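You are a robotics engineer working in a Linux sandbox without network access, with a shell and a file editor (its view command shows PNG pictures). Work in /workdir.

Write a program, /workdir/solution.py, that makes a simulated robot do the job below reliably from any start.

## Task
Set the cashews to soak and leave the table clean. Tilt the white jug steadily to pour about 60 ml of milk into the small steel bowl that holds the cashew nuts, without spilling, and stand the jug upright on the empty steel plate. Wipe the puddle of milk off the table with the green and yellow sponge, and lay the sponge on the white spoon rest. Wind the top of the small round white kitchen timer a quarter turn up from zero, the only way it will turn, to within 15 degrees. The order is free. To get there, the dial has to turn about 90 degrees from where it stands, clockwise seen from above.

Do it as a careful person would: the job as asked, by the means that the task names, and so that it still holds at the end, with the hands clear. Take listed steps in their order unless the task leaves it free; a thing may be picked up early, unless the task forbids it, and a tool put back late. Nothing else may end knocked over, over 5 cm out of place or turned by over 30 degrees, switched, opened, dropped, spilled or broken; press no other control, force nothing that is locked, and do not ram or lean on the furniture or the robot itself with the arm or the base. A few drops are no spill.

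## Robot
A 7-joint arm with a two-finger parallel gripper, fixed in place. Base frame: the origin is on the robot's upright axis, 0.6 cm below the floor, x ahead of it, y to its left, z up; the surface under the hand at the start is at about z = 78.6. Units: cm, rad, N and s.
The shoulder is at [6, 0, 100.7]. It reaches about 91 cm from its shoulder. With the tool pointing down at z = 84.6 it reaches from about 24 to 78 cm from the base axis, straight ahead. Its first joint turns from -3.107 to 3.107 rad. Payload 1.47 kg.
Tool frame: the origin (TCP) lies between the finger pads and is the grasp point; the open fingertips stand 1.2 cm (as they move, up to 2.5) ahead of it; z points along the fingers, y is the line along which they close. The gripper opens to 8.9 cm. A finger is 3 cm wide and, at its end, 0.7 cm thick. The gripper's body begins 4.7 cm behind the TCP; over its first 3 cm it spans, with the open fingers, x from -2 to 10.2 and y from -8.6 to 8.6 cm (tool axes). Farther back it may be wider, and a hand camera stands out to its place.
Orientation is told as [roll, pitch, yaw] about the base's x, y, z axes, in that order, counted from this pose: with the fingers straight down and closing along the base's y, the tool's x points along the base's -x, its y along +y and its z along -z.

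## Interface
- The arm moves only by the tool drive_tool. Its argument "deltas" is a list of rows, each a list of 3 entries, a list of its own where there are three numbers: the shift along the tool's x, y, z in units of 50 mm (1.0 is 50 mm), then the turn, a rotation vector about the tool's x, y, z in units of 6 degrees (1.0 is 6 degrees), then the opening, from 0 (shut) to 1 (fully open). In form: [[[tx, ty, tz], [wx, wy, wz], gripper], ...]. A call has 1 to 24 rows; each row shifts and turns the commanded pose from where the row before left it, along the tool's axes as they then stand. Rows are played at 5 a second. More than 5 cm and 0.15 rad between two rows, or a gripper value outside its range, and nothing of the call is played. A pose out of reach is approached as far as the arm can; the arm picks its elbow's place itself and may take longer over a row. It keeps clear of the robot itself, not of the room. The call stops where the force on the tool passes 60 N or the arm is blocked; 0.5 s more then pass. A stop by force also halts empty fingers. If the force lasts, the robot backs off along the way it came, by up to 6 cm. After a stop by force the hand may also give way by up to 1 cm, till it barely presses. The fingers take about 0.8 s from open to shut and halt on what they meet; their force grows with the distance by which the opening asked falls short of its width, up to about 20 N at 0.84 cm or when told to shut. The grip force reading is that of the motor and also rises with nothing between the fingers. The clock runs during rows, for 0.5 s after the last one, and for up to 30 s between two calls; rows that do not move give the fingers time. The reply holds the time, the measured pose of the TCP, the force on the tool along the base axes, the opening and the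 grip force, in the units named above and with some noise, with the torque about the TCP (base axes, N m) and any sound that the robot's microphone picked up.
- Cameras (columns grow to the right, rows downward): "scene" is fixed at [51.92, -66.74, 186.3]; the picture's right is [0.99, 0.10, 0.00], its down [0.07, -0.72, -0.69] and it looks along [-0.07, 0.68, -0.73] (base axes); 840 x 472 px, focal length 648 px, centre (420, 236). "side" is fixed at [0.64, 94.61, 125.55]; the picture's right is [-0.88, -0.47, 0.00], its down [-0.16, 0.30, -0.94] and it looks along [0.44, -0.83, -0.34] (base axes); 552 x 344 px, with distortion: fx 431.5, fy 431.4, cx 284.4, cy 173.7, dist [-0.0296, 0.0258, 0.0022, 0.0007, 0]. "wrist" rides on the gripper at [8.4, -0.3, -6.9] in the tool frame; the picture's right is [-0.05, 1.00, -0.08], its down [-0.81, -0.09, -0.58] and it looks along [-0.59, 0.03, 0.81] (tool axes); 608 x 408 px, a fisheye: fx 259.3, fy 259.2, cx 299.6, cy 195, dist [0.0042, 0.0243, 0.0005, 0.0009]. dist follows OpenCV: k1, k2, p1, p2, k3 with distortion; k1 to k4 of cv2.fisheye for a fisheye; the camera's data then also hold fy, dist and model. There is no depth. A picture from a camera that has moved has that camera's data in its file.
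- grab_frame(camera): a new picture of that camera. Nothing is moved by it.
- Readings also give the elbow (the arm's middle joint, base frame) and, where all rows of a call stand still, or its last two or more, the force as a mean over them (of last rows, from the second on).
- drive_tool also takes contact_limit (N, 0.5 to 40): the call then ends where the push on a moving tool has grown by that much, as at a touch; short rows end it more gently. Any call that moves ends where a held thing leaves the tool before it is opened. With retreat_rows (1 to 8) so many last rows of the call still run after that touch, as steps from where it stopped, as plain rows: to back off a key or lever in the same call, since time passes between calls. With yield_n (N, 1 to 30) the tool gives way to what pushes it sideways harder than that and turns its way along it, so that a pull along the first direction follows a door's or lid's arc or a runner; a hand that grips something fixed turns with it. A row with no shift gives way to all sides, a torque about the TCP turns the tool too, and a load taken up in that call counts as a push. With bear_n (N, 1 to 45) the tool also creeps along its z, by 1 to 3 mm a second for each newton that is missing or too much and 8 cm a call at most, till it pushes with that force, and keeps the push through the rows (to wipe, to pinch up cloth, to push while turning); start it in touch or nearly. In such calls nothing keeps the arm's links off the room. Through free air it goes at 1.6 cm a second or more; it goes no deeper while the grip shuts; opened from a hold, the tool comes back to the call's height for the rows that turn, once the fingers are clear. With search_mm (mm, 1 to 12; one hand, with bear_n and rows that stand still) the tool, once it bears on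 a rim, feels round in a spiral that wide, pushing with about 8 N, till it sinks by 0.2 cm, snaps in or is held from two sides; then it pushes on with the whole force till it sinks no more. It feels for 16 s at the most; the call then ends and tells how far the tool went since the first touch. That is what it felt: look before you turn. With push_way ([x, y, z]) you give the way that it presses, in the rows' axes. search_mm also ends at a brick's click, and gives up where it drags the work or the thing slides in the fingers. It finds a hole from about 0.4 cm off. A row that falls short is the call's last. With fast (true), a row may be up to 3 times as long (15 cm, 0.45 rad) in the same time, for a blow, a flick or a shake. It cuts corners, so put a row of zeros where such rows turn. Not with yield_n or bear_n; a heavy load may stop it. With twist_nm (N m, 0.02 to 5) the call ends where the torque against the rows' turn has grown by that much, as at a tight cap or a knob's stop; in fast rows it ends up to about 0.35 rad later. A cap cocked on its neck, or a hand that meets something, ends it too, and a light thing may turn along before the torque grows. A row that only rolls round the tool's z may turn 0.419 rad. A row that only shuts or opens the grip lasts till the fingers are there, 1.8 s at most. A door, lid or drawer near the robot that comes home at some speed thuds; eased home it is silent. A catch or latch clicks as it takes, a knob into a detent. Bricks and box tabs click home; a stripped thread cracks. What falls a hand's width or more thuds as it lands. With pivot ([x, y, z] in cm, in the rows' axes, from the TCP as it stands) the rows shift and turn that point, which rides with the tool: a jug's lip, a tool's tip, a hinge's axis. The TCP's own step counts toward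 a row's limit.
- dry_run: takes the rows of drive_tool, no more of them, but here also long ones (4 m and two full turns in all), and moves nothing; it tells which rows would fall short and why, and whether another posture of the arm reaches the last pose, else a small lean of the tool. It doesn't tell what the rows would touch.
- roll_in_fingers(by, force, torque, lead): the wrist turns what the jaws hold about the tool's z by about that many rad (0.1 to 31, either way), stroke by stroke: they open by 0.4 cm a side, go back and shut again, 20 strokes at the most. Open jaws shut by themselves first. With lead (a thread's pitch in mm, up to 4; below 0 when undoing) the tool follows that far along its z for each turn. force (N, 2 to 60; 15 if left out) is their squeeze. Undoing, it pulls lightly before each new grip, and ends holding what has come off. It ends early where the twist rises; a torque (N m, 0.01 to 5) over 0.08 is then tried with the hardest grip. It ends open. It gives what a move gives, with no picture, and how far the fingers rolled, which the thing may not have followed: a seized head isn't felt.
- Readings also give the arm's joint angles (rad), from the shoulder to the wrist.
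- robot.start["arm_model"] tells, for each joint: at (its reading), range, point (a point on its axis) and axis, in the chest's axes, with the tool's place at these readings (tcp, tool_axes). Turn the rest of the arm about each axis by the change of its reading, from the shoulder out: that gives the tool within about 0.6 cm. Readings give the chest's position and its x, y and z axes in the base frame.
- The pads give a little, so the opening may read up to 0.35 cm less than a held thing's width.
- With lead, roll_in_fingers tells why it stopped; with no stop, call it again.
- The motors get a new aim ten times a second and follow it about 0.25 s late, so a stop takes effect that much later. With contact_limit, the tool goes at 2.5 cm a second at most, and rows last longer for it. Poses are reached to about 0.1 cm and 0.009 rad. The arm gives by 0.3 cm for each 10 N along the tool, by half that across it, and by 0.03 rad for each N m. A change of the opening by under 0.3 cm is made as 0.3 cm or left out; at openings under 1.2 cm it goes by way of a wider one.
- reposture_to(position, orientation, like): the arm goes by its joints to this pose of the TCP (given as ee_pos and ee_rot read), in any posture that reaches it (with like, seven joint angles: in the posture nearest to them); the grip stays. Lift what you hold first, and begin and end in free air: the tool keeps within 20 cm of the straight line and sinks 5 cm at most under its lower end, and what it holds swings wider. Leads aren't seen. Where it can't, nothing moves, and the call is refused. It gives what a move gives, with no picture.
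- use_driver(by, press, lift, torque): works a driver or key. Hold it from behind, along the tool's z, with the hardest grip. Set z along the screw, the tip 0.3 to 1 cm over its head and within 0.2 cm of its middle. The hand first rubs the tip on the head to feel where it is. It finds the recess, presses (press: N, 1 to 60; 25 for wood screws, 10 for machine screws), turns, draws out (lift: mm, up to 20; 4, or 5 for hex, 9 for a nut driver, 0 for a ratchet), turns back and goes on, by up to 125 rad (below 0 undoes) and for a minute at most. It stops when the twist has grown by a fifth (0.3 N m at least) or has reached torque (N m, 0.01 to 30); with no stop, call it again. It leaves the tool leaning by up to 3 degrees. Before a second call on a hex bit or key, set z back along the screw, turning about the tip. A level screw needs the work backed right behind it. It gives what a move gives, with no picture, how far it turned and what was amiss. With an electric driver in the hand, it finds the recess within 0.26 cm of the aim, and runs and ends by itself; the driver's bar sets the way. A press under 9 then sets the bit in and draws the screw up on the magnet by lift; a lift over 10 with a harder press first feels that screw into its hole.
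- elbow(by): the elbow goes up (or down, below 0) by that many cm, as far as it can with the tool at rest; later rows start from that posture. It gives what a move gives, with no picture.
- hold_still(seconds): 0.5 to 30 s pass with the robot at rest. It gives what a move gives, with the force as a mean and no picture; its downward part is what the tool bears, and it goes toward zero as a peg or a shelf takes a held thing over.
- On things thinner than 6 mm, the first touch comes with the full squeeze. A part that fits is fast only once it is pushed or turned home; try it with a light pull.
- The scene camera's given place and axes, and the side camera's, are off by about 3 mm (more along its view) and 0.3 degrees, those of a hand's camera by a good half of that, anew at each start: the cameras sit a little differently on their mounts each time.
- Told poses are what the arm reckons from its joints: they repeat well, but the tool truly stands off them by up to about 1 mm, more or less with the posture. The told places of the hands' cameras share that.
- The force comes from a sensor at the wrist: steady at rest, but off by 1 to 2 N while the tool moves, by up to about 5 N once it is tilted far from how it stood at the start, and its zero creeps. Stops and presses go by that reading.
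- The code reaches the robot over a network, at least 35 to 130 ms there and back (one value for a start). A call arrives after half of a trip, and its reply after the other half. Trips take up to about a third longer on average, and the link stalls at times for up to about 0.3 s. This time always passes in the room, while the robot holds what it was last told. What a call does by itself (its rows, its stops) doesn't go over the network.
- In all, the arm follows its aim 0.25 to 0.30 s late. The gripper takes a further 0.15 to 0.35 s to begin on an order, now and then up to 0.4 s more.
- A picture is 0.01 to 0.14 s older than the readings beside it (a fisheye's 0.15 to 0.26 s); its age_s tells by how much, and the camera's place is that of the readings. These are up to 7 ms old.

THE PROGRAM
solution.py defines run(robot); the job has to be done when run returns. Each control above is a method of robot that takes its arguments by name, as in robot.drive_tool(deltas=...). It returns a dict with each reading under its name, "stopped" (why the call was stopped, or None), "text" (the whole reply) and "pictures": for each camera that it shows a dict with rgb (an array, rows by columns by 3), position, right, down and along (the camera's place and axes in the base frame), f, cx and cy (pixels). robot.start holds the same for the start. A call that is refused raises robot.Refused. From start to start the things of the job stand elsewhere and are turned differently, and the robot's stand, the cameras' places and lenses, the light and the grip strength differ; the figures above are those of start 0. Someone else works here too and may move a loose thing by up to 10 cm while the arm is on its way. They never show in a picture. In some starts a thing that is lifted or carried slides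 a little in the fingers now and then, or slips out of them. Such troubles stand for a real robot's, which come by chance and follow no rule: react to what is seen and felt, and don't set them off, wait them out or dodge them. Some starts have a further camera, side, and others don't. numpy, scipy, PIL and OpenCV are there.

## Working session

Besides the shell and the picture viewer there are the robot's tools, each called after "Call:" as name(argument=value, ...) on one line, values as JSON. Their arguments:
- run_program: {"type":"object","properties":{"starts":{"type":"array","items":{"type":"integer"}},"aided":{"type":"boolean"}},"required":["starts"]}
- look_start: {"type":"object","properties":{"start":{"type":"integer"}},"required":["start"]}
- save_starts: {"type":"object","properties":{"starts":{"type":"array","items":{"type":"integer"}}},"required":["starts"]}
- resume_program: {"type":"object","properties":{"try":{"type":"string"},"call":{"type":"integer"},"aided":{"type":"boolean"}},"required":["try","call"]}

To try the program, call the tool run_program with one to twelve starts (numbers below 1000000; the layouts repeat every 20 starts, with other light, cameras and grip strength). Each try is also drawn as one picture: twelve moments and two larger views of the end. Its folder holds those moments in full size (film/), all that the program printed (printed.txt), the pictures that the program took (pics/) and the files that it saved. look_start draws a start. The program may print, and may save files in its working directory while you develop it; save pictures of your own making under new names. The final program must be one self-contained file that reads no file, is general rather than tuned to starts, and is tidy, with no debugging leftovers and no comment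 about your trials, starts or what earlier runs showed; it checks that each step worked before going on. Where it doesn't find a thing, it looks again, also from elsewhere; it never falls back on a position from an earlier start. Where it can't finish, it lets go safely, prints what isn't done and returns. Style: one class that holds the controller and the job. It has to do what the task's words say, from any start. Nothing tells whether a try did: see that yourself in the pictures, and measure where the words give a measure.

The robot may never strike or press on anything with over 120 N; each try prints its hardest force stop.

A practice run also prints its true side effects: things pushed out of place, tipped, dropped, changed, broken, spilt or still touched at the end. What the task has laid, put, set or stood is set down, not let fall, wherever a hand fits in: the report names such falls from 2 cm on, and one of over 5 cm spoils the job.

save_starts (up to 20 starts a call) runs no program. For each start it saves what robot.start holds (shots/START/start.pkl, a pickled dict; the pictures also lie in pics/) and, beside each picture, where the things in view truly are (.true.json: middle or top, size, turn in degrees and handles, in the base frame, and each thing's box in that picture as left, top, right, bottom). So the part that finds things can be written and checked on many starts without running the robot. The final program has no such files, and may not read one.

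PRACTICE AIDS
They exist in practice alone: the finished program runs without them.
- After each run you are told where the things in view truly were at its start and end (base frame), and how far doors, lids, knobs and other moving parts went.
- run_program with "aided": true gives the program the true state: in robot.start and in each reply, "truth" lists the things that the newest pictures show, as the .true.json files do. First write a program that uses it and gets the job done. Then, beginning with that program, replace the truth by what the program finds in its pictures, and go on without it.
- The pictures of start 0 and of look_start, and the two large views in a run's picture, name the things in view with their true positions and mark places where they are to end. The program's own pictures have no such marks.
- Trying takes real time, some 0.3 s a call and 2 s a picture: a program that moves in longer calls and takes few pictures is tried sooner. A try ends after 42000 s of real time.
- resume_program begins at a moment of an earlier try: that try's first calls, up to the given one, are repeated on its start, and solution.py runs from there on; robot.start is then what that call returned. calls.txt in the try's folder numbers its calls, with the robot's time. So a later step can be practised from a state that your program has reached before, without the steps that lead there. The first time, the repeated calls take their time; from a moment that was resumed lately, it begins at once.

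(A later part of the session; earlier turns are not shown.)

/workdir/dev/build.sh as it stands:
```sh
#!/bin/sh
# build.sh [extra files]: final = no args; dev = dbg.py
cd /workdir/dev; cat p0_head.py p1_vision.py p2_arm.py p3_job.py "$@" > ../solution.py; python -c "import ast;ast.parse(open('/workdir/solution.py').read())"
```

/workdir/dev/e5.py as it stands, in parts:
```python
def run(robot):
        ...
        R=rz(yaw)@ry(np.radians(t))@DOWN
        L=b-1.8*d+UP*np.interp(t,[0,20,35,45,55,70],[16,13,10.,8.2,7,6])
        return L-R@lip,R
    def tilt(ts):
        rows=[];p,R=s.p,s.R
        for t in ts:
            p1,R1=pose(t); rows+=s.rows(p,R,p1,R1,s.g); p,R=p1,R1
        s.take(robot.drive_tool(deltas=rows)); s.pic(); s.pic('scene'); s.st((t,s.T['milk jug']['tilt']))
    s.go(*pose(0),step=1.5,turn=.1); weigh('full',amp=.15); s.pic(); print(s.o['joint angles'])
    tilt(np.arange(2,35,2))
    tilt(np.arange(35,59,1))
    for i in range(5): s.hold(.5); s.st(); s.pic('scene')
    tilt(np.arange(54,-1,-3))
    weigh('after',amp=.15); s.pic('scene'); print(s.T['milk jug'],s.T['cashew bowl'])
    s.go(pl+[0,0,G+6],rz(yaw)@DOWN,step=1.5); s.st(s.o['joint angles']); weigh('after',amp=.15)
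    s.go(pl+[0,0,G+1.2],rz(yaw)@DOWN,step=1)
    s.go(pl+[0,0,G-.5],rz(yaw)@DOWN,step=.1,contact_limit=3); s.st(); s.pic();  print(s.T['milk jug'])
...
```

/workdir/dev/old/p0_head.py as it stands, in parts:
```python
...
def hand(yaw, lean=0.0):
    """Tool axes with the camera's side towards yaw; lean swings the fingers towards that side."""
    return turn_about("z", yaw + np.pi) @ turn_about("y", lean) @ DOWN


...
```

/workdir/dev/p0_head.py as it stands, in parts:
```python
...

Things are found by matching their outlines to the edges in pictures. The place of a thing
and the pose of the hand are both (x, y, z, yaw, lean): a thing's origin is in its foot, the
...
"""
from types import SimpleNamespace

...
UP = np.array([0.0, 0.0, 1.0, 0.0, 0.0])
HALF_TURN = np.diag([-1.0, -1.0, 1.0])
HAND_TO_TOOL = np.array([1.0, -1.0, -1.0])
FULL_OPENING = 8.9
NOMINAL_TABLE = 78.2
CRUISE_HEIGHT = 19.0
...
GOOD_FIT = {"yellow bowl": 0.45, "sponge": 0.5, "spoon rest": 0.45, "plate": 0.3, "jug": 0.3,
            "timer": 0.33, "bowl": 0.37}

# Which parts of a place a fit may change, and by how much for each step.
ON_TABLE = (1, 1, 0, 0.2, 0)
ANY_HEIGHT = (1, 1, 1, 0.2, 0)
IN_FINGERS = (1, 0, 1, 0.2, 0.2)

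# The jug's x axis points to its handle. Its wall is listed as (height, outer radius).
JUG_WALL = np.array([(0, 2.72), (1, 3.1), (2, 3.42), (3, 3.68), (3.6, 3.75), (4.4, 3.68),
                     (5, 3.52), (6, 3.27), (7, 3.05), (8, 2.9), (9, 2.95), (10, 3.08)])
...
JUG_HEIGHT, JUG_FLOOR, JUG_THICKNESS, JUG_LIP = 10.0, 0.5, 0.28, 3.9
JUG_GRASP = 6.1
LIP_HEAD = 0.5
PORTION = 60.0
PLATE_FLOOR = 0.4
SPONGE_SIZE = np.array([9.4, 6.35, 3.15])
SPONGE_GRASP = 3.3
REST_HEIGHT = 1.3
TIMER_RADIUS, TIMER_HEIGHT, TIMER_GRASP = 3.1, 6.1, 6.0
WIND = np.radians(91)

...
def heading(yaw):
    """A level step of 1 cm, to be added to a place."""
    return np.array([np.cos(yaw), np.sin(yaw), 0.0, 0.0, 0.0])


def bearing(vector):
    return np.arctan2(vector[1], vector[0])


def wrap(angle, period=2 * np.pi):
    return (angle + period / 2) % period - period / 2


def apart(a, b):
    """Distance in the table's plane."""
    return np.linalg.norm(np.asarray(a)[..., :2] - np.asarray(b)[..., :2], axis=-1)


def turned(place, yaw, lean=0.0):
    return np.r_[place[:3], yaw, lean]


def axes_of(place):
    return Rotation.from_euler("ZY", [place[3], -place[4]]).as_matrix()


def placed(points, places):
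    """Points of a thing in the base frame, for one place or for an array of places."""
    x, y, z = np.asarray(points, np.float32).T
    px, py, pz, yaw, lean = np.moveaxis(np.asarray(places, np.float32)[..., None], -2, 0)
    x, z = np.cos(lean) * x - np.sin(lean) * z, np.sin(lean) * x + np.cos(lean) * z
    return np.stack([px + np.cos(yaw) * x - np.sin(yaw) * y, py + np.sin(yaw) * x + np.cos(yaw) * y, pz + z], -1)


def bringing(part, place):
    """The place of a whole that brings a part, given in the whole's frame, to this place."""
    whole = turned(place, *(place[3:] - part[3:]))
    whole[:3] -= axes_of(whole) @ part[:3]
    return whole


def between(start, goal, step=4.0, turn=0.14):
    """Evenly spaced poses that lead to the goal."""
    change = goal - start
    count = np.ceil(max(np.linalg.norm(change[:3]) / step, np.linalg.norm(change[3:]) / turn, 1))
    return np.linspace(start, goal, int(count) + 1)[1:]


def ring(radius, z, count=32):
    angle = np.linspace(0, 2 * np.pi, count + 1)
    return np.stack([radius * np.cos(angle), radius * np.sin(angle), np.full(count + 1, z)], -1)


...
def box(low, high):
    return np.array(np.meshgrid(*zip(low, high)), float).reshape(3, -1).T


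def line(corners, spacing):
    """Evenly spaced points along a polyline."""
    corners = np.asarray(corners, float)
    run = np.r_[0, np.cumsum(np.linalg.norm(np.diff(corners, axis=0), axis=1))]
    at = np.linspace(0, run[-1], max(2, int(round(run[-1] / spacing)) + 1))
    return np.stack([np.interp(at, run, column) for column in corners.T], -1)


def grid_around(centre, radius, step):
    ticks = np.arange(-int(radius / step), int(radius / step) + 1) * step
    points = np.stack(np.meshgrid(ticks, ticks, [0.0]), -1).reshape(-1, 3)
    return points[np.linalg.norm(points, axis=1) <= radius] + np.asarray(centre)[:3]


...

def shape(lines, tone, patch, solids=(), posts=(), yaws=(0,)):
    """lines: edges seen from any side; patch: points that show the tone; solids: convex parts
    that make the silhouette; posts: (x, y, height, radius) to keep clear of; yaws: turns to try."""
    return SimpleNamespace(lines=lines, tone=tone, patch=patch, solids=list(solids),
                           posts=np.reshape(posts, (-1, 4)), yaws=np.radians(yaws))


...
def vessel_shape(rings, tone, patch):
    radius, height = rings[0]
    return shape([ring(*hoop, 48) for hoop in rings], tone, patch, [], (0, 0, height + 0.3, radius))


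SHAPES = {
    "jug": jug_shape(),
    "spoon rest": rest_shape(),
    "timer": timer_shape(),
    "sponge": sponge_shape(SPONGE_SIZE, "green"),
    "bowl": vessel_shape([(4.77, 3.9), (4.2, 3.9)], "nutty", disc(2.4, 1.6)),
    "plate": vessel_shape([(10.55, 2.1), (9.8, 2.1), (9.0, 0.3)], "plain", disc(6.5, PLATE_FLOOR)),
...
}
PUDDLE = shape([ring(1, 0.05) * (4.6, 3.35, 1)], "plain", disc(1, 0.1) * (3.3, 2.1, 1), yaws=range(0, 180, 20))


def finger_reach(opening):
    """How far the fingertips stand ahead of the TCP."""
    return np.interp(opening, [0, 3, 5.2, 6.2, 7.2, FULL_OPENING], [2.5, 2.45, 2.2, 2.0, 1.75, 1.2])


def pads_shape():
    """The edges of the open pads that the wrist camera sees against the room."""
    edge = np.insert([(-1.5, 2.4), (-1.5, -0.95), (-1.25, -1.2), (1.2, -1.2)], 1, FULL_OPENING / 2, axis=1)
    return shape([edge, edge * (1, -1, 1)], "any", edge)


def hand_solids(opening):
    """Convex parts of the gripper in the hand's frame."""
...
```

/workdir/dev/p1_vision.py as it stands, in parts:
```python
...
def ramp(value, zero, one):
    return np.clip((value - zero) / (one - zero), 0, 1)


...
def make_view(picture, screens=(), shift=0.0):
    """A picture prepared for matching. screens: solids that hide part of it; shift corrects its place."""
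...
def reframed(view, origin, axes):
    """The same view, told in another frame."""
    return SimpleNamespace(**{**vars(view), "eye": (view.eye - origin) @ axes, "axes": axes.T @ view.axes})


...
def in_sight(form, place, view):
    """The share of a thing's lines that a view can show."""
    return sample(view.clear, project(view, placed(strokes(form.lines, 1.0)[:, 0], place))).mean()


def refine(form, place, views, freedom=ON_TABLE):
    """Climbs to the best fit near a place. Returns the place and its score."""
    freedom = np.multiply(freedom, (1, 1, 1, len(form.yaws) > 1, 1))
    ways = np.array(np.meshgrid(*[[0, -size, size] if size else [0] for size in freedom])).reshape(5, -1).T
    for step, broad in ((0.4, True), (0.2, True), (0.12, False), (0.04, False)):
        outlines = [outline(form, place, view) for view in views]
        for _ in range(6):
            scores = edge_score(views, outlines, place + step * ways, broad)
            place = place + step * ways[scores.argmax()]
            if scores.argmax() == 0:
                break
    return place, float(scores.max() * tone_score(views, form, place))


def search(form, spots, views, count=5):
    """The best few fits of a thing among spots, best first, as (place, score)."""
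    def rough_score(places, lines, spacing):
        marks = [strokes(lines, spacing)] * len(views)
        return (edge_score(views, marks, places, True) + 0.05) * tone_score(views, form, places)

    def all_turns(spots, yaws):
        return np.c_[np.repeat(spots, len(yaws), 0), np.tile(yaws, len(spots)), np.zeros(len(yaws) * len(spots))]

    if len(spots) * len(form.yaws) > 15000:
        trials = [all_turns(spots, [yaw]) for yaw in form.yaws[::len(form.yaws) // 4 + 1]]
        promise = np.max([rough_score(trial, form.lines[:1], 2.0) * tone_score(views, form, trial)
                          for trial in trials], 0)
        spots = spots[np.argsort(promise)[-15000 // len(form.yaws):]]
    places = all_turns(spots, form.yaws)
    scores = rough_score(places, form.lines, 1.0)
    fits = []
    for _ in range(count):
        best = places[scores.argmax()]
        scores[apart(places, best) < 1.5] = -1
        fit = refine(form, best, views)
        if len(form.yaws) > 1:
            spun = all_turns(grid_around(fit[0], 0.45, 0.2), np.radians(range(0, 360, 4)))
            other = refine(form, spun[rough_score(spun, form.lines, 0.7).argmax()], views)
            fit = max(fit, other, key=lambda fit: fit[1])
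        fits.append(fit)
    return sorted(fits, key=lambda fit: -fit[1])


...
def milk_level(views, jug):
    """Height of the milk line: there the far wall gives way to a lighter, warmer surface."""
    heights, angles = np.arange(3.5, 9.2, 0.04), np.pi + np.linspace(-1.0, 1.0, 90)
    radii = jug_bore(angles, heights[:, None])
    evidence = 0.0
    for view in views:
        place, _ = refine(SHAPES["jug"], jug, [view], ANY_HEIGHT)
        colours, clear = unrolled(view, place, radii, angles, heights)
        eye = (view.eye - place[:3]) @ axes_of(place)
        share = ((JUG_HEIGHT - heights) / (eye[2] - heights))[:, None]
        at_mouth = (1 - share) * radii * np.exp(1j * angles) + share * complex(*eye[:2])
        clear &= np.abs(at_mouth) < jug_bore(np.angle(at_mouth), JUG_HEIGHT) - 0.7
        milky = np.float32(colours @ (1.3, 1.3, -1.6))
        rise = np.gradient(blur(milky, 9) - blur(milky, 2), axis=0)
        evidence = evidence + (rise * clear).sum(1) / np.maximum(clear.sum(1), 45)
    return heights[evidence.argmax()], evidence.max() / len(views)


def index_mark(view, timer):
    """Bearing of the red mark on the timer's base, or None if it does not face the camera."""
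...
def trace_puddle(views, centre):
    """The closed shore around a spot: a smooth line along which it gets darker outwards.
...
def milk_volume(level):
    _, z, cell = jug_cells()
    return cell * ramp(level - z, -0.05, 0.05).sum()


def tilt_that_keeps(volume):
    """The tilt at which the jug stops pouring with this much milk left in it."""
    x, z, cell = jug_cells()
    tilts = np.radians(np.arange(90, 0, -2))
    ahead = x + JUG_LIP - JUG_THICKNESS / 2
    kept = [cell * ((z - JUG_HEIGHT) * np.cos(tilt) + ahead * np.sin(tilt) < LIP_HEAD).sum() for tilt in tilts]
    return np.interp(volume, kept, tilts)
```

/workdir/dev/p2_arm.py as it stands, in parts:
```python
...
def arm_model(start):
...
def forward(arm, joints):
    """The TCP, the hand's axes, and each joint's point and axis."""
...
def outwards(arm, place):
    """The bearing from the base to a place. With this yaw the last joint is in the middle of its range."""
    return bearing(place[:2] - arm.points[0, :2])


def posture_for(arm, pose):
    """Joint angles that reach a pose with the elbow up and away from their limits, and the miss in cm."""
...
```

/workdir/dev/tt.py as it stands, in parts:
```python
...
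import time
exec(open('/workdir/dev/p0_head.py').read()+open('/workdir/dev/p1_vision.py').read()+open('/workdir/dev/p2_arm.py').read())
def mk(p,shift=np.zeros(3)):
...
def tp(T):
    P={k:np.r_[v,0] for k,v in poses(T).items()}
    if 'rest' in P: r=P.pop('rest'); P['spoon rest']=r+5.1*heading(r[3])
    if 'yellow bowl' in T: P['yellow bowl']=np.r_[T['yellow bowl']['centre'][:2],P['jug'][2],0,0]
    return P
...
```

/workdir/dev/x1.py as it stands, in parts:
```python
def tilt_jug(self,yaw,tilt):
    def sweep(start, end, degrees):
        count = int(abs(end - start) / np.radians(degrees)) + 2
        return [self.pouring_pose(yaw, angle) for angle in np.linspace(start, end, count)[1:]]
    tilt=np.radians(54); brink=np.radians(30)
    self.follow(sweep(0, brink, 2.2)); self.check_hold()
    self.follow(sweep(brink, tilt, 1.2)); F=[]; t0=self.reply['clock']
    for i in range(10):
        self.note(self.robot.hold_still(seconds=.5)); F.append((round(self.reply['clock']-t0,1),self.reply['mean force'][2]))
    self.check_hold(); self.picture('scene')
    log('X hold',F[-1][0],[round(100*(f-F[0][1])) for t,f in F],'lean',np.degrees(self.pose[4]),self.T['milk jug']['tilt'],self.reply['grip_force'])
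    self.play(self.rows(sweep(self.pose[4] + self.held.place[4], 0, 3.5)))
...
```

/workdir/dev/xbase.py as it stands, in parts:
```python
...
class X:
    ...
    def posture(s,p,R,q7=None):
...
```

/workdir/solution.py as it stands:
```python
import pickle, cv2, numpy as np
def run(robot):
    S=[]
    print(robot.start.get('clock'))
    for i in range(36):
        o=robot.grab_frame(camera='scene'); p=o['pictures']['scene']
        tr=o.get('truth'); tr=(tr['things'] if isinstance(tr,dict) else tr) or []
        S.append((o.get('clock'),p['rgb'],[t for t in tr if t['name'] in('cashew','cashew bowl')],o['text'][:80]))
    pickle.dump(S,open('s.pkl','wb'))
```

```bash
cd /workdir/dev; cp p3_job.py old/p3_v1.py; python - <<'E'
import re
s=open('p0_head.py').read()
s=s.replace('''IN_FINGERS = (1, 0, 1, 0.2, 0.2)
''','''SLIDING = (1, 0, 1, 0.2, 0)
TIPPING = (1, 0, 1, 0.2, 0.2)
''')
s=s.replace('''LIP_HEAD = 0.5
PORTION = 60.0
''','''LIP_HEAD = 0.72  # how far the milk stands over the lip while it runs
PORTION, LEAST_PORTION = 60.0, 50.0
BOWL_RADIUS, BOWL_HEIGHT = 4.77, 3.9
''')
s=s.replace("SPONGE_GRASP = 3.3","SPONGE_GRASP = 2.8").replace("np.radians(91)","np.radians(93)")
s=s.replace("posts=(), yaws=(0,)):","posts=(), yaws=range(0, 360, 360)):")
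s=s.replace("posts=np.reshape(posts, (-1, 4)), yaws=np.radians(yaws))","posts=np.reshape(posts, (-1, 4)), yaws=np.radians(yaws), period=np.radians(yaws.stop))")
s=s.replace("vessel_shape([(4.77, 3.9), (4.2, 3.9)]","vessel_shape([(BOWL_RADIUS, BOWL_HEIGHT), (4.2, BOWL_HEIGHT)]")
open('p0_head.py','w').write(s)
s=open('p1_vision.py').read()
s=s.replace('''    return np.interp(volume, kept, tilts)
''','''    return np.interp(volume, kept, tilts)


def pouring_place(bowl, yaw, tilt):
    """The jug with its lip near the bowl's middle, as low as its belly allows over the rim."""
    jug = bringing(np.array([-JUG_LIP, 0, JUG_HEIGHT, 0, 0]), turned(bowl + 1.2 * heading(yaw), yaw, tilt))
    front = placed(line([(-radius, 0, z) for z, radius in JUG_WALL], 0.05), jug)
    lowest = front[apart(front, bowl) < BOWL_RADIUS + 0.3, 2].min()
    return jug + (bowl[2] + BOWL_HEIGHT + 1.6 - lowest) * UP
''')
open('p1_vision.py','w').write(s)
E
cat > p3_job.py <<'E'
class Cook:
    """Drives the robot, keeps track of the things on the table and does the job.
    A step that goes wrong raises an error and is taken up again from where it stands."""

    def __init__(self, robot):
        self.robot = robot
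        self.arm = arm_model(robot.start)
        self.shapes = dict(SHAPES)
        self.places = {}
        self.table = NOMINAL_TABLE
        self.camera_shift = {"wrist": np.zeros(3), "scene": np.zeros(3)}
        self.width = FULL_OPENING
        self.held = None
        self.puddle = None
        self.wiping_begun = False
        self.milk = None
        self.poured = 0.0
        self.wound = 0.0
        self.note(robot.start)

    # ------------------------------------------------------------ moving

    def note(self, reply):
        """Takes in the readings of a reply. The yaw is counted so that it follows the last joint."""
        self.opening, self.grip_force = reply["opening"], reply["grip_force"]
        self.joints = np.array(reply["joint angles"])
        self.axes = Rotation.from_euler("xyz", reply["ee_rot"]).as_matrix() @ HALF_TURN
        position = np.array(reply["ee_pos"])
        near = outwards(self.arm, position) - self.joints[6]
        yaw = near + wrap(bearing(self.axes[:, 1]) - np.pi / 2 - near)
        self.pose = turned(position, yaw, np.arctan2(self.axes[2, 0], self.axes[2, 2]))
        if self.held is not None and self.grip_force < 1.2:
            name, self.held = self.held.name, None
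            self.places[name] = np.r_[self.pose[:2], self.table, yaw, 0.0]
            raise RuntimeError(f"the {name} has slipped out")
        return reply.get("stopped")

    def rows(self, poses):
        rows, position, axes = [], self.pose[:3], self.axes * HAND_TO_TOOL
        for pose in poses:
            goal = axes_of(pose) * HAND_TO_TOOL
            turn = Rotation.from_matrix(axes.T @ goal).as_rotvec(degrees=True)
            rows.append([((pose[:3] - position) @ axes / 5).tolist(), (turn / 6).tolist(), self.width / FULL_OPENING])
            position, axes = pose[:3], goal
        return rows

    def still_rows(self, count):
        return [[[0, 0, 0], [0, 0, 0], self.width / FULL_OPENING]] * count

    def play(self, rows, **options):
        """Plays rows. Returns why they were stopped, if they were."""
        for first in range(0, len(rows), 24):
            stopped = self.note(self.robot.drive_tool(deltas=rows[first:first + 24], **options))
            if stopped:
                return stopped
        return None

    def follow(self, poses, **options):
        stopped = self.play(self.rows(poses), **options)
        if stopped:
            raise RuntimeError(f"a move was {stopped}")

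    def unwound(self, goal):
        """The goal with its yaw counted the way round that the last joint can go."""
        middle = outwards(self.arm, goal)
        yaw = self.pose[3] + wrap(goal[3] - self.pose[3])
        if abs(yaw - self.pose[3]) > 0.3 or apart(goal, self.pose) > 5:
            yaw = middle + wrap(yaw - middle)
        return turned(goal, yaw, goal[4])

    def glide(self, goal, step=3.0, turn=0.14, **options):
        goal = self.unwound(goal)
        for _ in range(2):
            self.follow(between(self.pose, self.unwound(goal), step, turn), **options)
            if np.linalg.norm((goal - self.pose)[:3]) < 0.3:
                break

    def rise_to(self, height, step=3.0):
        missing = self.table + height - self.pose[2]
        if missing > 0.3:
            self.glide(self.pose + missing * UP, step)

    def above(self, place, yaw=None, height=CRUISE_HEIGHT):
        """A pose over a place, drawn in or out to where the arm is at ease."""
        out, reach = outwards(self.arm, place), apart(place, self.arm.points[0])
        pose = np.r_[place[:2], self.table + height, out if yaw is None else yaw, 0.0]
        return pose + (np.clip(reach, 34, 64) - reach) * heading(out)

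    def easy_yaw(self, place):
        """Of a long thing's two directions, the one that twists the wrist less."""
        middle = outwards(self.arm, place)
        return middle + wrap(place[3] - middle, np.pi)

    def travel(self, goal):
        """Takes the empty hand to a pose high over the table, into an easy posture."""
        self.rise_to(13)
        if self.pose[2] < self.table + CRUISE_HEIGHT - 1:
            self.follow(between(self.pose, self.above(self.pose, self.pose[3])))
        orientation = Rotation.from_matrix(axes_of(goal) @ HALF_TURN).as_euler("xyz")
        try:
            self.note(self.robot.reposture_to(position=goal[:3].tolist(), orientation=orientation.tolist(),
                                              like=posture_for(self.arm, goal)[0].tolist()))
        except self.robot.Refused:
            self.glide(goal)

    def hover(self, goal):
        """Takes the empty hand to a pose just over the things."""
        if apart(goal, self.pose) > 3 or abs(wrap(goal[3] - self.pose[3])) > 0.3:
            self.travel(self.above(goal, goal[3]))
        self.glide(goal)

    def touch_down(self, depth, force):
        """Lowers the hand till what it holds stands on something."""
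        if not self.play(self.rows(between(self.pose, self.pose - depth * UP, 0.15)), contact_limit=force):
            raise RuntimeError("nothing was felt underneath")

    def set_fingers(self, width):
        self.width = width
        self.play(self.still_rows(3))

    # ------------------------------------------------------------ keeping clear

    def held_solids(self):
        if self.held is None:
            return []
        return [placed(solid, self.held.place) for solid in self.shapes[self.held.name].solids]

    def clearance(self, poses, ignore=()):
        """For each pose, the least gap between the hand with what it holds and the known things."""
        points = placed(np.vstack(hand_solids(self.opening) + self.held_solids() + [CAMERA_BODY]), poses)
        gap = np.full(points.shape[:-2], np.inf)
        for name, place in self.places.items():
            if name not in ignore and not self.holds(name):
                posts = self.shapes[name].posts
                for top, radius in zip(placed(posts[:, :3], place), posts[:, 3]):
                    gap = np.minimum(gap, np.maximum(apart(points, top) - radius, points[..., 2] - top[2]).min(-1))
        return gap

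    def carry(self, goal):
        """Brings what is held to a pose, no higher than the things on the way ask for."""
        goal = self.unwound(goal)
        lowest = max(min(self.pose[2], goal[2]), self.table + 2.5 - self.held.place[2])
        for height in lowest + np.arange(0, 12, 0.5):
            start, end = self.pose + (height - self.pose[2]) * UP, goal + max(height - goal[2], 0) * UP
            if self.clearance(between(start, end, 1.5)).min() > 1.2:
                break
        if height > self.pose[2] + 0.3:
            self.glide(start, 1.0)
        self.glide(end, 1.5 if self.holds("jug") else 2.5, 0.11)
        if height > goal[2] + 0.3:
            self.glide(goal, 1.0)

    # ------------------------------------------------------------ looking

    def picture(self, camera):
        self.note(self.robot.hold_still(seconds=0.5))
        return self.robot.grab_frame(camera=camera)["pictures"][camera]

    def look(self, camera="wrist", screen_held=True):
        """A new view, with the robot and what it holds screened out."""
        picture = self.picture(camera)
        parts = hand_solids(self.opening) + (self.held_solids() if screen_held else [])
        shift, limbs = self.camera_shift[camera], []
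        if camera == "wrist":
            shift = self.axes @ shift
        else:
            parts += [WRIST_BODY, CAMERA_BODY]
            knuckles = forward(self.arm, self.joints)[2][:, None] + np.vstack([ring(5, z, 8) for z in (-5, 5)])
            limbs = [np.vstack(pair) for pair in zip(knuckles, knuckles[1:])]
        return make_view(picture, [part @ self.axes.T + self.pose[:3] for part in parts] + limbs, shift)

    def survey_pose(self, degrees, lean):
        yaw = np.radians(degrees)
        return np.r_[self.arm.points[0, :2], self.table + 32, yaw, lean] + 48 * heading(yaw)

    def first_look(self):
        """Sets the wrist camera right by the fingers, then finds the table's height and the things."""
        shots = []
        for station in SURVEYS[0]:
            self.travel(self.survey_pose(*station))
            shots.append((self.picture("wrist"), self.pose, self.axes))
        from_hand = [reframed(make_view(picture), pose[:3], axes) for picture, pose, axes in shots]
        pads, score = refine(pads_shape(), np.zeros(5), from_hand, ANY_HEIGHT)
        if score > 0.6:
            self.camera_shift["wrist"] = -pads[:3]
        views = [make_view(picture, [placed(part, pose) for part in hand_solids(self.opening)],
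                           axes @ self.camera_shift["wrist"]) for picture, pose, axes in shots]
        names = list(GOOD_FIT)
        self.seek(names[:3], views)
        for name, place in self.places.items():
            self.places[name], _ = refine(self.shapes[name], place, views, ANY_HEIGHT)
        if self.places:
            self.set_table(np.median([place[2] for place in self.places.values()]))
        self.seek([name for name in names if name not in self.places], views)
        self.seek_puddle(views)

    def set_table(self, height):
        self.table = height
        for place in self.places.values():
            place[2] = height

    def align_scene_camera(self):
        """Shifts the fixed camera so that it sees the things where the wrist camera saw them."""
        view = self.look("scene")
        fits = [(place, *refine(self.shapes[name], place, [view])) for name, place in self.places.items()
                if in_sight(self.shapes[name], place, view) > 0.7]
        offsets = [(place - fit)[:3] for place, fit, score in fits if score > 0.35]
        if len(offsets) > 1:
            self.camera_shift["scene"] += np.median(offsets, 0)

    def free_spots(self, centre, radius, step, name):
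        """Spots in reach where no other thing is known to stand."""
        spots = grid_around(centre, radius, step)
        free = np.abs(apart(spots, (0, 0)) - 56) < 34
        for other, place in self.places.items():
            if other != name and not self.holds(other) and abs(centre[2] - place[2]) < 0.2:
                free &= apart(spots, place) > self.shapes[other].posts[0, 3]
        return spots[free]

    def seek(self, names, views):
        """Looks for things all over the table."""
        for name in names:
            place, score = search(self.shapes[name], self.free_spots((0, 0, self.table), 90, 1.0, name), views)[0]
            if score > GOOD_FIT[name]:
                self.places[name] = place

    def seek_puddle(self, views):
        spots = self.free_spots((0, 0, self.table), 78, 1.0, "puddle")
        traces = [trace_puddle(views, place) for place, _ in search(PUDDLE, spots, views, 16)]
        for shore, score in sorted(traces, key=lambda trace: -trace[1]):
            if score > GOOD_SHORE and apart(spots, shore.mean(0)).min() < 1:
                self.puddle = shore
                return

    def look_around(self):
        """Views of the whole table from new places, a few at a time."""
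        for stations in SURVEYS[1:]:
            views = []
            for station in stations:
                self.travel(self.survey_pose(*station))
                views.append(self.look())
            yield views

    def track(self, name, views):
        """Finds a thing again near where it was. Returns how far it has moved, or None if it is not seen."""
        form, known = self.shapes[name], self.places[name]
        place, score = refine(form, known, views)
        other, other_score = search(form, self.free_spots(known, 13, 0.6, name), views, 4)[0]
        if other_score > score + 0.05 or score < GOOD_FIT[name]:
            place, score = other, other_score
        if score < GOOD_FIT[name]:
            return None
        self.places[name] = place
        return apart(place, known) + 4 * abs(wrap(place[3] - known[3], form.period))

    def refresh(self, view):
        """Keeps up with the things that a view shows well."""
        for name, place in self.places.items():
            if not self.holds(name) and in_sight(self.shapes[name], place, view) > 0.8:
                if refine(self.shapes[name], place, [view])[1] < 0.7 * GOOD_FIT[name]:
                    self.track(name, [view])

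    def find(self, name):
        """Brings the empty hand over a thing and makes sure of its place, looking elsewhere if need be."""
        self.free_hand()
        wider = self.look_around()
        while True:
            for height in (CRUISE_HEIGHT, CRUISE_HEIGHT + 10) if name in self.places else ():
                pose = self.above(self.places[name], height=height)
                pose[4] = 0.42 * ramp(apart(self.places[name], self.arm.points[0]), 58, 68)
                self.travel(pose)
                view = self.look()
                if self.track(name, [view]) is not None:
                    self.refresh(view)
                    return
            self.places.pop(name, None)
            views = next(wider, None)
            if views is None:
                raise LookupError(f"the {name} is not to be seen")
            self.seek([name], views)

    def close_in(self, name, pose_for, move):
        """Moves to a pose by a thing till a view from there shows the thing where it was taken to be."""
        for _ in range(5):
            move(pose_for(self.places[name]))
            view = self.look()
            moved = self.track(name, [view])
            if moved is None:
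                if (self.track(name, [self.look("scene")]) or 0) < 2:
                    break
            elif moved < 0.8:
                return view
        raise RuntimeError(f"the {name} is no longer where it was")

    def beside(self, place, yaw, height):
        """A pose from which a place is seen past what the hand holds at this height."""
        poses = [self.holding_at(np.r_[place[:2], self.table + height, yaw, 0.0] - 3 * heading(yaw)
                                 + 11 * heading(yaw + side * np.pi / 2)) for side in (-1, 1)]
        return min(poses, key=lambda pose: abs(apart(pose, self.arm.points[0]) - 52) + 0.2 * apart(pose, self.pose)
                   + 5 * max(0, 2 - self.clearance(pose)))

    def carry_to(self, name, pose_for):
        """Closes in on a thing with a full hand. If the thing is lost, it is sought with an empty one."""
        try:
            self.close_in(name, pose_for, self.carry)
        except RuntimeError:
            if self.held is not None:
                self.find(name)
            raise

    # ------------------------------------------------------------ holding

    def holds(self, name):
        return self.held is not None and self.held.name == name

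    def surround(self, name, pose):
        """Lowers the open fingers round a thing, and checks that it is between them."""
        self.glide(pose + (self.pose[2] - pose[2]) * UP)
        self.glide(pose, 0.5, contact_limit=6)
        place, score = refine(self.shapes[name], self.places[name], [self.look()])
        if score < 0.7 * GOOD_FIT[name] or apart(place, self.places[name]) > 0.5:
            raise RuntimeError(f"the {name} is not between the fingers")

    def fit_in_hand(self, name, guess):
        """Where a thing sits between the fingers. It counts as tipped only where that fits much better."""
        form, views = self.shapes[name], [reframed(self.look(screen_held=False), self.pose[:3], self.axes)]
        slides = [guess + (x, 0, z, 0, 0) for x in (0, -1, 1) for z in (0, -1.2)]
        place, score = best_of(refine(form, start, views, SLIDING) for start in slides)
        tipped, better = best_of(refine(form, bringing(-turned(place, 0) * 0, place) + (-lean * place[2], 0, 0, 0, lean), views, TIPPING)
                                 for lean in (-0.2, 0.2))
        if better > score + 0.1 and abs(tipped[4] - place[4]) > 0.12:
            place, score = tipped, better
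        return place if score > 0.25 else guess

    def take_hold(self, name):
        """Notes how a thing sits in the fingers that have just shut on it."""
        if self.grip_force < 2:
            raise RuntimeError(f"the fingers did not shut on the {name}")
        place = (self.places[name][2] - self.pose[2]) * UP
        self.held = SimpleNamespace(name=name, place=place, source=turned(self.places[name], self.pose[3]))

    def check_hold(self):
        """Follows what is held as it slides in the fingers. Returns whether it has slid."""
        place = self.fit_in_hand(self.held.name, self.held.place)
        slid = np.abs((place - self.held.place) * (1, 1, 1, 5, 5)).max() > 0.4
        if slid:
            self.held.place = place
        return slid

    def holding_at(self, place):
        """The pose of the hand that brings what it holds to a place."""
        return bringing(self.held.place, place)

    def put_down(self, place):
        """Lowers what is held till it stands at a place, lets go and draws the hand up."""
        name = self.held.name
        self.check_hold()
        self.glide(self.holding_at(place + 1.2 * UP), 0.8)
        self.touch_down(3.2, 2.5)
        self.places[name] = np.r_[placed([self.held.place[:3]], self.pose)[0, :2], place[2:]]
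        self.held = None
        self.set_fingers(FULL_OPENING)
        self.rise_to(13, 1.0)

    def free_hand(self):
        """Sets what is held back where it was taken from."""
        if self.held is not None:
            self.carry(self.holding_at(self.held.source + 3 * UP))
            self.put_down(self.held.source)

    def rests_on(self, name, support, within):
        return (not self.holds(name) and name in self.places
                and apart(self.places[name], support) < within)

    # ------------------------------------------------------------ the milk

    def look_into_jug(self):
        """Two views of the jug's inside from over its handle."""
        first = self.close_in("jug", lambda jug: jug + 2.5 * heading(jug[3]) + 13 * UP, self.hover)
        self.glide(self.pose - 1.5 * heading(self.pose[3]) - 0.7 * UP)
        return [first, self.look()]

    def take_jug(self):
        if self.holds("jug"):
            return
        self.find("jug")
        views = self.look_into_jug()
        if self.milk is None:
            self.places["jug"], _ = refine(self.shapes["jug"], self.places["jug"], views, ANY_HEIGHT)
            self.set_table(self.places["jug"][2])
            self.milk = milk_volume(milk_level(views, self.places["jug"]))
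            self.align_scene_camera()
        self.surround("jug", self.places["jug"] + JUG_GRASP * UP)
        self.set_fingers(7.8)
        self.set_fingers(5.0)
        if not 6.6 < self.opening < 7.7:
            raise RuntimeError("the fingers did not shut on the jug's belly")
        self.take_hold("jug")

    def pouring_poses(self, yaw, tilts):
        return [self.holding_at(pouring_place(self.places["bowl"], yaw, tilt)) for tilt in tilts]

    def pouring_side(self, tilt):
        """The yaw from which to pour: across the arm's reach, where there is room."""
        middle = outwards(self.arm, self.places["bowl"])

        def cost(twist):
            gap = self.clearance(self.pouring_poses(middle + twist, np.linspace(0, tilt + 0.1, 8)), ["bowl"]).min()
            return abs(abs(twist) - 1.25) + 2 * max(0.0, 2.5 - gap) + 0.1 * abs(middle + twist - self.pose[3])

        return middle + min(np.radians(range(-100, 101, 10)), key=cost)

    def bring_jug_over_bowl(self, tilt):
        """Looks at the bowl from beside it, since the jug hides it from above, and moves over it."""
        for last_time in (False, False, True):
            self.carry_to("bowl", lambda bowl: self.beside(bowl, self.pouring_side(tilt), BOWL_HEIGHT + 1.7))
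            self.check_hold()
            yaw, bowl = self.pouring_side(tilt), self.places["bowl"]
            self.carry(self.pouring_poses(yaw, [0.0])[0])
            if last_time or (self.track("bowl", [self.look("scene")]) or 0) < 2:
                self.places["bowl"] = bowl
                return yaw

    def pour_milk(self):
        """One steady tilt up to the angle that leaves the rest in the jug, and back without a pause."""
        self.take_jug()
        tilt = tilt_that_keeps(self.milk - PORTION)
        brink = tilt_that_keeps(self.milk - self.poured) - np.radians(13)
        yaw = self.bring_jug_over_bowl(tilt)
        trial = self.robot.dry_run(deltas=self.rows(self.pouring_poses(yaw, np.linspace(0, tilt, 14))))
        if trial.get("would fall short"):
            self.free_hand()
            raise RuntimeError("the arm cannot tilt the jug from here")
        try:
            self.follow(self.pouring_poses(yaw, np.linspace(0, brink, 15)))
            if self.check_hold():
                self.glide(self.pouring_poses(yaw, [brink])[0], 0.5, 0.03)
            self.poured = PORTION
            short = np.r_[np.linspace(1, 0, 20)[1:] ** 1.4, np.linspace(0, 0.8, 6)[1:]]
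            self.follow(self.pouring_poses(yaw, tilt - short * (tilt - brink)))
        finally:
            if self.held is not None:
                self.follow(self.pouring_poses(yaw, np.linspace(self.pose[4] + self.held.place[4], 0, 13)[1:]))
        self.shapes["bowl"] = SimpleNamespace(**{**vars(SHAPES["bowl"]), "tone": "pale"})

    def spot_on_plate(self, plate):
        """Where the jug is to stand: as near to the plate's middle as the arm reaches with ease."""
        out = outwards(self.arm, plate)
        for inset in np.arange(0.5, 5.6, 0.5):
            spot = turned(plate + PLATE_FLOOR * UP, out) - inset * heading(out)
            joints, miss = posture_for(self.arm, spot + 13 * UP)
            if miss < 0.05 and joints[3] > 0.9:
                break
        return spot

    def stand_jug(self):
        if "plate" not in self.places:
            self.find("plate")
        if not self.holds("jug"):
            self.find("jug")
            if apart(self.places["jug"], self.places["plate"]) < 6.2:
                return
        self.take_jug()
        self.carry_to("plate", lambda plate: self.holding_at(self.spot_on_plate(plate) + 3.8 * UP))
        self.put_down(self.spot_on_plate(self.places["plate"]))
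        if self.track("jug", [self.look()]) is None or apart(self.places["jug"], self.places["plate"]) > 6.2:
            raise RuntimeError("the jug is not seen standing on the plate")

    def soak_cashews(self):
        """Pours, reads off in the jug how much has gone, and adds more if that is too little."""
        for name in ("bowl", "plate"):
            if name not in self.places:
                self.find(name)
        if self.poured < LEAST_PORTION:
            self.pour_milk()
        self.stand_jug()
        views = self.look_into_jug()
        self.poured = max(self.milk - milk_volume(milk_level(views, self.places["jug"])), 0.0)
        if self.poured < LEAST_PORTION:
            raise RuntimeError(f"only {self.poured:.0f} ml have been poured")
        print(f"poured {self.poured:.0f} ml")

    # ------------------------------------------------------------ the puddle

    def puddle_centre(self, yaw=0.0):
        return np.r_[(self.puddle.min(0) + self.puddle.max(0))[:2] / 2, self.table, yaw, 0.0]

    def find_puddle(self):
        self.free_hand()
        wider = self.look_around()
        while True:
            if self.puddle is not None:
                self.travel(self.above(self.puddle_centre()))
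                view = self.look()
                shore, score = trace_puddle([view], self.puddle_centre())
                if score > GOOD_SHORE:
                    self.puddle = shore
                    self.refresh(view)
                    return
            self.puddle, views = None, next(wider, None)
            if views is None:
                raise LookupError("the puddle is not to be seen")
            self.seek_puddle(views)

    def take_sponge(self):
        def grasp(sponge):
            return turned(sponge, self.easy_yaw(sponge)) + SPONGE_GRASP * UP

        if self.holds("sponge"):
            return
        self.find("sponge")
        self.close_in("sponge", lambda sponge: grasp(sponge) + 6 * UP, self.hover)
        self.set_fingers(7.8)
        self.surround("sponge", grasp(self.places["sponge"]))
        self.set_fingers(4.6)
        self.take_hold("sponge")

    def wiping_loop(self, yaw):
        """Poses that sweep the sponge round the shore, as far beyond it as the things nearby allow,
        and the least of those margins."""
        centre = self.puddle_centre(yaw)
        shore = (self.puddle[::3] - centre[:3]) @ axes_of(centre) * (1, 1, 0)
        margins = np.arange(3.0, -1.1, -0.5)
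        aims = shore * (1 + margins[:, None, None] / np.linalg.norm(shore, axis=1, keepdims=True))
        sole = np.array([4.0, 2.2, 0.0])
        shifts = (aims - np.clip(aims, -sole, sole)) @ axes_of(centre).T
        poses = self.holding_at(centre) + np.pad(shifts, ((0, 0), (0, 0), (0, 2)))
        fits = self.clearance(poses) > 0.7
        fits[-1] = True
        choice = fits.argmax(0)
        return poses[choice, np.arange(len(shore))], margins[choice].min()

    def rub_puddle(self, yaw):
        self.carry(self.wiping_loop(yaw)[0].mean(0) + 2.5 * UP)
        self.check_hold()
        loop, _ = self.wiping_loop(yaw)
        self.glide(loop.mean(0) + 1.0 * UP)
        self.touch_down(2.5, 3)
        path = line(np.vstack([loop.mean(0), loop, loop, loop[:1], loop.mean(0)]), 1.2)
        path[:, 2] = self.pose[2]
        self.follow(path, bear_n=5)
        self.rise_to(7)

    def view_of_puddle(self, yaw):
        self.carry(self.beside(self.puddle_centre(), yaw, 4.5))
        view = self.look()
        self.refresh(view)
        return view

    def wipe_puddle(self):
        if not self.wiping_begun:
            self.find_puddle()
        self.take_sponge()
        middle = outwards(self.arm, self.puddle_centre())
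        yaw = max(middle + np.radians(range(-100, 101, 20)),
                  key=lambda yaw: self.wiping_loop(yaw)[1] - 0.3 * abs(yaw - self.pose[3]))
        self.view_of_puddle(yaw)
        self.wiping_begun = True
        self.rub_puddle(yaw)
        self.view_of_puddle(yaw)

    def spot_on_rest(self):
        rest = self.places["spoon rest"]
        return turned(rest, self.easy_yaw(rest)) - 3.5 * heading(rest[3]) + REST_HEIGHT * UP

    def lay_sponge(self):
        def viewpoint(rest):
            yaw = self.easy_yaw(rest)
            return self.beside(rest - 5 * heading(rest[3]) + 2 * heading(yaw), yaw, 6.5)

        if "spoon rest" not in self.places:
            self.find("spoon rest")
        self.take_sponge()
        self.carry_to("spoon rest", viewpoint)
        self.carry(self.holding_at(self.spot_on_rest() + 3 * UP))
        self.put_down(self.spot_on_rest())
        if self.track("sponge", [self.look()]) is None or apart(self.places["sponge"], self.spot_on_rest()) > 2.5:
            raise RuntimeError("the sponge is not seen lying on the spoon rest")

    # ------------------------------------------------------------ the timer

    def over_timer(self, yaw):
        return self.close_in("timer", lambda timer: turned(timer, yaw) + 9 * UP, self.glide)

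    def find_index(self, guess=None):
        """Goes round the timer till the red mark on its base faces the camera, and returns its bearing."""
        middle = outwards(self.arm, self.places["timer"])
        twists = [0, 1.05, 2.1, 2.8, -1.05, -2.1, -2.8]
        if guess is not None:
            twists.insert(0, np.clip(wrap(guess - middle), -2.8, 2.8))
        for twist in twists:
            view = self.over_timer(middle + twist)
            mark = index_mark(view, self.places["timer"])
            if mark is not None:
                return mark
        raise RuntimeError("the timer's mark is not to be seen")

    def turn_dial(self, angle, push):
        """Turns the dial clockwise, pushing down so that the loose base stays."""
        timer = self.places["timer"]
        middle = outwards(self.arm, timer) + angle / 2
        yaw = np.clip(self.pose[3], middle - 1.5, middle + 1.5)
        self.over_timer(yaw)
        if apart(timer, self.places["timer"]) > 1.5:
            raise RuntimeError("the timer has been moved")
        self.set_fingers(7.8)
        self.surround("timer", turned(self.places["timer"], yaw) + TIMER_GRASP * UP)
        self.set_fingers(6.8)
        self.set_fingers(4.9)
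        if abs(self.opening - 2 * TIMER_RADIUS) > 0.6:
            raise RuntimeError("the fingers did not shut on the dial")
        start = self.pose
        self.play(self.still_rows(5) + self.rows(between(start, turned(start, start[3] - angle), turn=0.11))
                  + self.still_rows(2), bear_n=push)
        self.wound += start[3] - self.pose[3]
        self.set_fingers(7.8)
        self.rise_to(9, 1.0)

    def wind_timer(self):
        self.find("timer")
        mark = self.find_index()
        for push in (20, 26, 32, 32, 32):
            if abs(WIND - self.wound) < np.radians(6):
                print(f"wound the timer by {np.degrees(self.wound):.0f} degrees")
                return
            self.turn_dial(WIND - self.wound, push)
            before, mark = mark, self.find_index(mark)
            self.wound -= wrap(before - mark)
        raise RuntimeError("the timer's base turns along")

    # ------------------------------------------------------------ the job

    def recover(self):
        """Gets the hand into a state from which a step can begin."""
        if self.held is not None:
            self.rise_to(3 - self.held.place[2], 1.0)
            self.check_hold()
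        else:
            self.set_fingers(FULL_OPENING)
            self.rise_to(13, 1.5)

    def withdraw(self):
        self.free_hand()
        self.travel(self.above(self.pose, self.pose[3], CRUISE_HEIGHT + 5))

    def attempt(self, step, tries=6):
        """Runs a step till it has worked, or till something that it needs is nowhere to be found."""
        for _ in range(tries):
            try:
                step()
                return True
            except Exception as trouble:
                print(f"{step.__name__}: {trouble}")
                with suppress(RuntimeError, self.robot.Refused):
                    self.recover()
                if isinstance(trouble, LookupError):
                    break
        return False

    def work(self):
        steps = {"pouring the milk": self.soak_cashews,
                 "standing the jug on the plate": self.stand_jug,
                 "wiping up the puddle": self.wipe_puddle,
                 "laying the sponge on the spoon rest": self.lay_sponge,
                 "winding the timer": self.wind_timer}
        self.attempt(self.first_look)
        undone = [label for label, step in steps.items() if not self.attempt(step)]
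        self.attempt(self.withdraw)
        print("not done: " + ", ".join(undone) if undone else "all done")


def run(robot):
    Cook(robot).work()
E
python - <<'E'
s=open('/workdir/dev/p3_job.py').read()
s=s.replace('''        tipped, better = best_of(refine(form, bringing(-turned(place, 0) * 0, place) + (-lean * place[2], 0, 0, 0, lean), views, TIPPING)
                                 for lean in (-0.2, 0.2))
''','''        tips = [place + lean * np.array([-place[2], 0, 0, 0, 1]) for lean in (-0.2, 0.2)]
        tipped, better = best_of(refine(form, start, views, TIPPING) for start in tips)
''')
s=s.replace('''
    def rests_on(self, name, support, within):
        return (not self.holds(name) and name in self.places
                and apart(self.places[name], support) < within)
''','')
# jug state: avoid a second look when it is known to stand
s=s.replace('''        if "plate" not in self.places:
            self.find("plate")
        if not self.holds("jug"):
            self.find("jug")
            if apart(self.places["jug"], self.places["plate"]) < 6.2:
                return
        self.take_jug()
''','''        if self.jug_on_plate:
            return
        if "plate" not in self.places:
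            self.find("plate")
        self.take_jug()
''')
s=s.replace('''            raise RuntimeError("the jug is not seen standing on the plate")
''','''            raise RuntimeError("the jug is not seen standing on the plate")
        self.jug_on_plate = True
''')
s=s.replace('''        self.take_hold("jug")
''','''        self.take_hold("jug")
        self.jug_on_plate = False
''')
s=s.replace('''        self.poured = 0.0
        self.wound''','''        self.poured = 0.0
        self.jug_on_plate = False
        self.wound''')
s=s.replace('''        goal = self.unwound(goal)
        for _ in range(2):
''','''        for _ in range(2):
''')
open('/workdir/dev/p3_job.py','w').write(s)
s=open('/workdir/dev/p0_head.py').read()
s=s.replace("from types import","from contextlib import suppress\nfrom types import")
s=s.replace('''"timer": 0.33, "bowl": 0.37}
''','''"timer": 0.33, "bowl": 0.37}
GOOD_SHORE = 0.35

# Rounds of views over the table, as (bearing in degrees, lean of the hand).
SURVEYS = (((75, 0), (55, 0.42), (25, 0), (0, 0.42), (-30, 0)),
           ((-50, 0.2), (-20, 0.35), (5, 0), (30, 0.35), (55, 0), (85, 0.2)),
           ((100, 0), (70, 0.3), (40, 0.1), (15, 0.3), (-15, 0.1), (-55, 0)))
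''')
s=s.replace('''def finger_reach(''','''def finger_reach(''').replace('''yaws=range(0, 180, 20))
''','''yaws=range(0, 180, 20))
WRIST_BODY = box((-6, -4.5, 5), (5, 4.5, 16))
CAMERA_BODY = box((3, -2.5, 4.7), (10.8, 2.5, 12))
''')
open('/workdir/dev/p0_head.py','w').write(s)
s=open('/workdir/dev/p1_vision.py').read()
s=s.replace('''def refine(form''','''def best_of(fits):
    return max(fits, key=lambda fit: fit[1])


def refine(form''').replace("fit = max(fit, other, key=lambda fit: fit[1])","fit = best_of([fit, other])")
s=s.replace("return heights[evidence.argmax()], evidence.max() / len(views)","return heights[evidence.argmax()]")
open('/workdir/dev/p1_vision.py','w').write(s)
E
cat > dbg.py <<'E'


# ======================= dev only
import pickle, traceback, time
LOG=[]; SHOTS=[]
def log(*a):
    LOG.append(' '.join(str(np.round(np.float64(x),2).tolist()) if isinstance(x,(np.ndarray,float,np.floating)) else str(x) for x in a))
class Dev(Cook):
    T={}
    def tr(self,reply):
        tr=reply.get('truth'); now={}
        for t in ((tr['things'] if isinstance(tr,dict) else tr) if tr else []):
            o=self.T.get(t['name'])
            if o and t['name'] not in('cashew','plantain slice') and apart(o['centre'],t['centre'])>.6 and not (getattr(self,'held',None) and self.held.name in t['name']):
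                log('  !!MOVED',t['name'],o['centre'],t['centre'],o.get('yaw'),t.get('yaw'),'hand',self.pose)
            self.T[t['name']]=now[t['name']]=t
        return now
    def note(self,reply):
        self.reply=reply
        if reply.get('stopped') and 'as much as was asked' not in reply['stopped']: log('  !!stopped',reply['stopped'],reply['ee_pos'],reply['contact_force'],reply['opening'],reply['grip_force'])
        if reply.get('sound'): log('  sound',reply['sound'])
        r=super().note(reply); self.tr(reply)
        return r
    def picture(self,camera):
        self.note(self.robot.hold_still(seconds=0.5))
        o=self.robot.grab_frame(camera=camera); now=self.tr(o); p=o['pictures'][camera]
        q=dict(p); q['rgb']=cv2.imencode('.png',p['rgb'])[1]; q['tool']=(self.pose[:3],self.axes*HAND_TO_TOOL); q['pose']=self.pose; q['opening']=self.opening; q['truth']=dict(self.T); q['now']=now
        q['tag']=len(SHOTS); q['by']=[f.name for f in traceback.extract_stack() if hasattr(Cook,f.name)][2:-1]; q['shift']=self.camera_shift[camera].copy(); q['places']={k:v.copy() for k,v in self.places.items()}; q['puddle']=self.puddle; q['table']=self.table
        q['held']=self.held and dict(vars(self.held)); q['joints']=self.joints; SHOTS.append(q)
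        return p
    def follow(self,poses,**k):
        super().follow(poses,**k); e=self.pose-poses[-1]; e[3]=wrap(e[3])
        if np.abs(e*(1,1,1,15,15)).max()>.45: log('  off',e,self.joints,k,self.reply['contact_force'])
        if (np.minimum(self.joints-self.arm.low,self.arm.high-self.joints)<.08).any(): log('  limit',self.joints)
    def inhand(self):
        t=self.T.get({'jug':'milk jug'}.get(self.held.name,self.held.name)) if self.held else None
        return ('true',(np.array(t['centre'])-self.pose[:3])@self.axes-([1.83,0,5] if self.held.name=='jug' else [0,0,1.58]),t.get('tilt'),'lean',np.degrees(self.pose[4])) if t else ()
    def track(self,name,views):
        r=super().track(name,views); self.sc=refine(self.shapes[name],self.places[name],views)[1]; self.cam='w' if views[0].fisheye else 'S'; return r
def traced(name):
    f=getattr(Dev,name)
    def g(self,*a,**k):
        args=[x for x in a if isinstance(x,(str,float,int))]
        try: r=f(self,*a,**k)
        except (RuntimeError,) as e: log(self.reply['clock'],name,*args,'!!RAISED',e); raise
        except Exception as e: log(self.reply['clock'],name,*args,'!!BUG',traceback.format_exc()); raise
        x=[]
        if name=='first_look': x=[sorted(set(GOOD_FIT)-set(self.places)),self.puddle is None,self.table]
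        if name=='track': x=[self.places.get(a[0])[:4],self.sc,self.cam]
        if name in('check_hold','take_hold'): x=[self.held.place,'op',self.opening,self.reply['grip_force'],*self.inhand()]
        if name in('touch_down',): x=[self.pose[2]-self.table,self.reply['contact_force'],self.opening,self.reply['grip_force']]
        if name=='align_scene_camera': x=['milk',self.milk,'table',self.table,self.T.get('steel serving plate',{}).get('foot_top_z'),self.camera_shift['scene']]
        if name=='turn_dial': x=[np.degrees(self.wound)]
        log(self.reply['clock'],'#%d'%(len(SHOTS)-1),name,*args,'->',r if isinstance(r,(float,np.floating,bool,np.bool_)) else '',*x)
        return r
    g.__name__=name; setattr(Dev,name,g)
for n in 'first_look seek_puddle track check_hold take_hold touch_down align_scene_camera bring_jug_over_bowl pour_milk soak_cashews stand_jug find_puddle rub_puddle wipe_puddle lay_sponge find_index turn_dial wind_timer withdraw recover'.split():
    if hasattr(Dev,n): traced(n)
def run(robot):
    try: Dev(robot).work()
    finally:
        open('log.txt','w').write('\n'.join(LOG)+'\n'); pickle.dump(SHOTS,open('shots.pkl','wb'))
E
cat > x2.py <<'E'

rub0=Dev.rub_puddle
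def rub_puddle(self,yaw):
    loop=self.wiping_loop(yaw)[0]; p=loop[np.argmax(apart(loop,self.places['bowl']))]
    self.carry(p+2.5*UP); self.check_hold(); self.touch_down(3.5,3); self.rise_to(7); self.view_of_puddle(yaw)
    rub0(self,yaw)
Dev.rub_puddle=rub_puddle
E
./build.sh dbg.py x2.py; cd /workdir; python - <<'E'
import sys; sys.path.insert(0,'/workdir/dev')
from tt import *
print([round(np.degrees(tilt_that_keeps(v)),1) for v in (211,151)])
for t in (0,5,10,15,20,25,30,35,40,45,50,55,60,70):
    j=pouring_place(np.zeros(5),0,np.radians(t)); print(t,placed([(-3.9,0,10)],j).round(1)[0],placed(np.vstack(SHAPES['jug'].solids),j)[:,2].min().round(1),end='; ')
E
python -m pyflakes solution.py 2>/dev/null | head
```

```text
[np.float64(43.0), np.float64(56.9)]
0 [ 1.2  0.  15.5] 5.5; 5 [ 1.2  0.  15.4] 5.5; 10 [ 1.2  0.  15.1] 5.5; 15 [ 1.2  0.  14.9] 5.5; 20 [ 1.2  0.  13.7] 4.7; 25 [ 1.2  0.  12.6] 4.0; 30 [ 1.2  0.  11.6] 3.6; 35 [ 1.2  0.  10.7] 3.2; 40 [1.2 0.  9.8] 2.9; 45 [1.2 0.  8.9] 2.6; 50 [1.2 0.  8.1] 2.6; 55 [1.2 0.  7.5] 2.7; 60 [1.2 0.  7. ] 3.1; 70 [1.2 0.  6.2] 3.9; 
```

```bash
cd /workdir/dev; python - <<'E'
s=open('/workdir/dev/p3_job.py').read()
s=s.replace("self.places[name] = np.r_[self.pose[:2], self.table, yaw, 0.0]","self.places[name] = np.r_[self.pose[:2], self.table + PLATE_FLOOR, yaw, 0.0]")
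s=s.replace('''        if score < GOOD_FIT[name]:
            return None
''','''        if score < GOOD_FIT[name]:
            return None
        if known[2] > self.table + 0.2:
            place, _ = refine(form, place + (self.ground_under(place) - place[2]) * UP, views)
''')
s=s.replace('''    def track(self, name, views):''','''    def ground_under(self, place):
        for name, height in (("plate", PLATE_FLOOR), ("spoon rest", REST_HEIGHT)):
            posts = self.shapes[name].posts
            if name in self.places and (apart(placed(posts[:, :3], self.places[name]), place) < posts[:, 3]).any():
                return self.table + height
        return self.table

    def track(self, name, views):''')
s=s.replace('''"""Spots in reach where no other thing is known to stand."""''','''"""Spots in reach where no other thing is known to stand at the same level."""''')
open('/workdir/dev/p3_job.py','w').write(s)
E
./build.sh dbg.py x2.py
```

```text
(no output)
```

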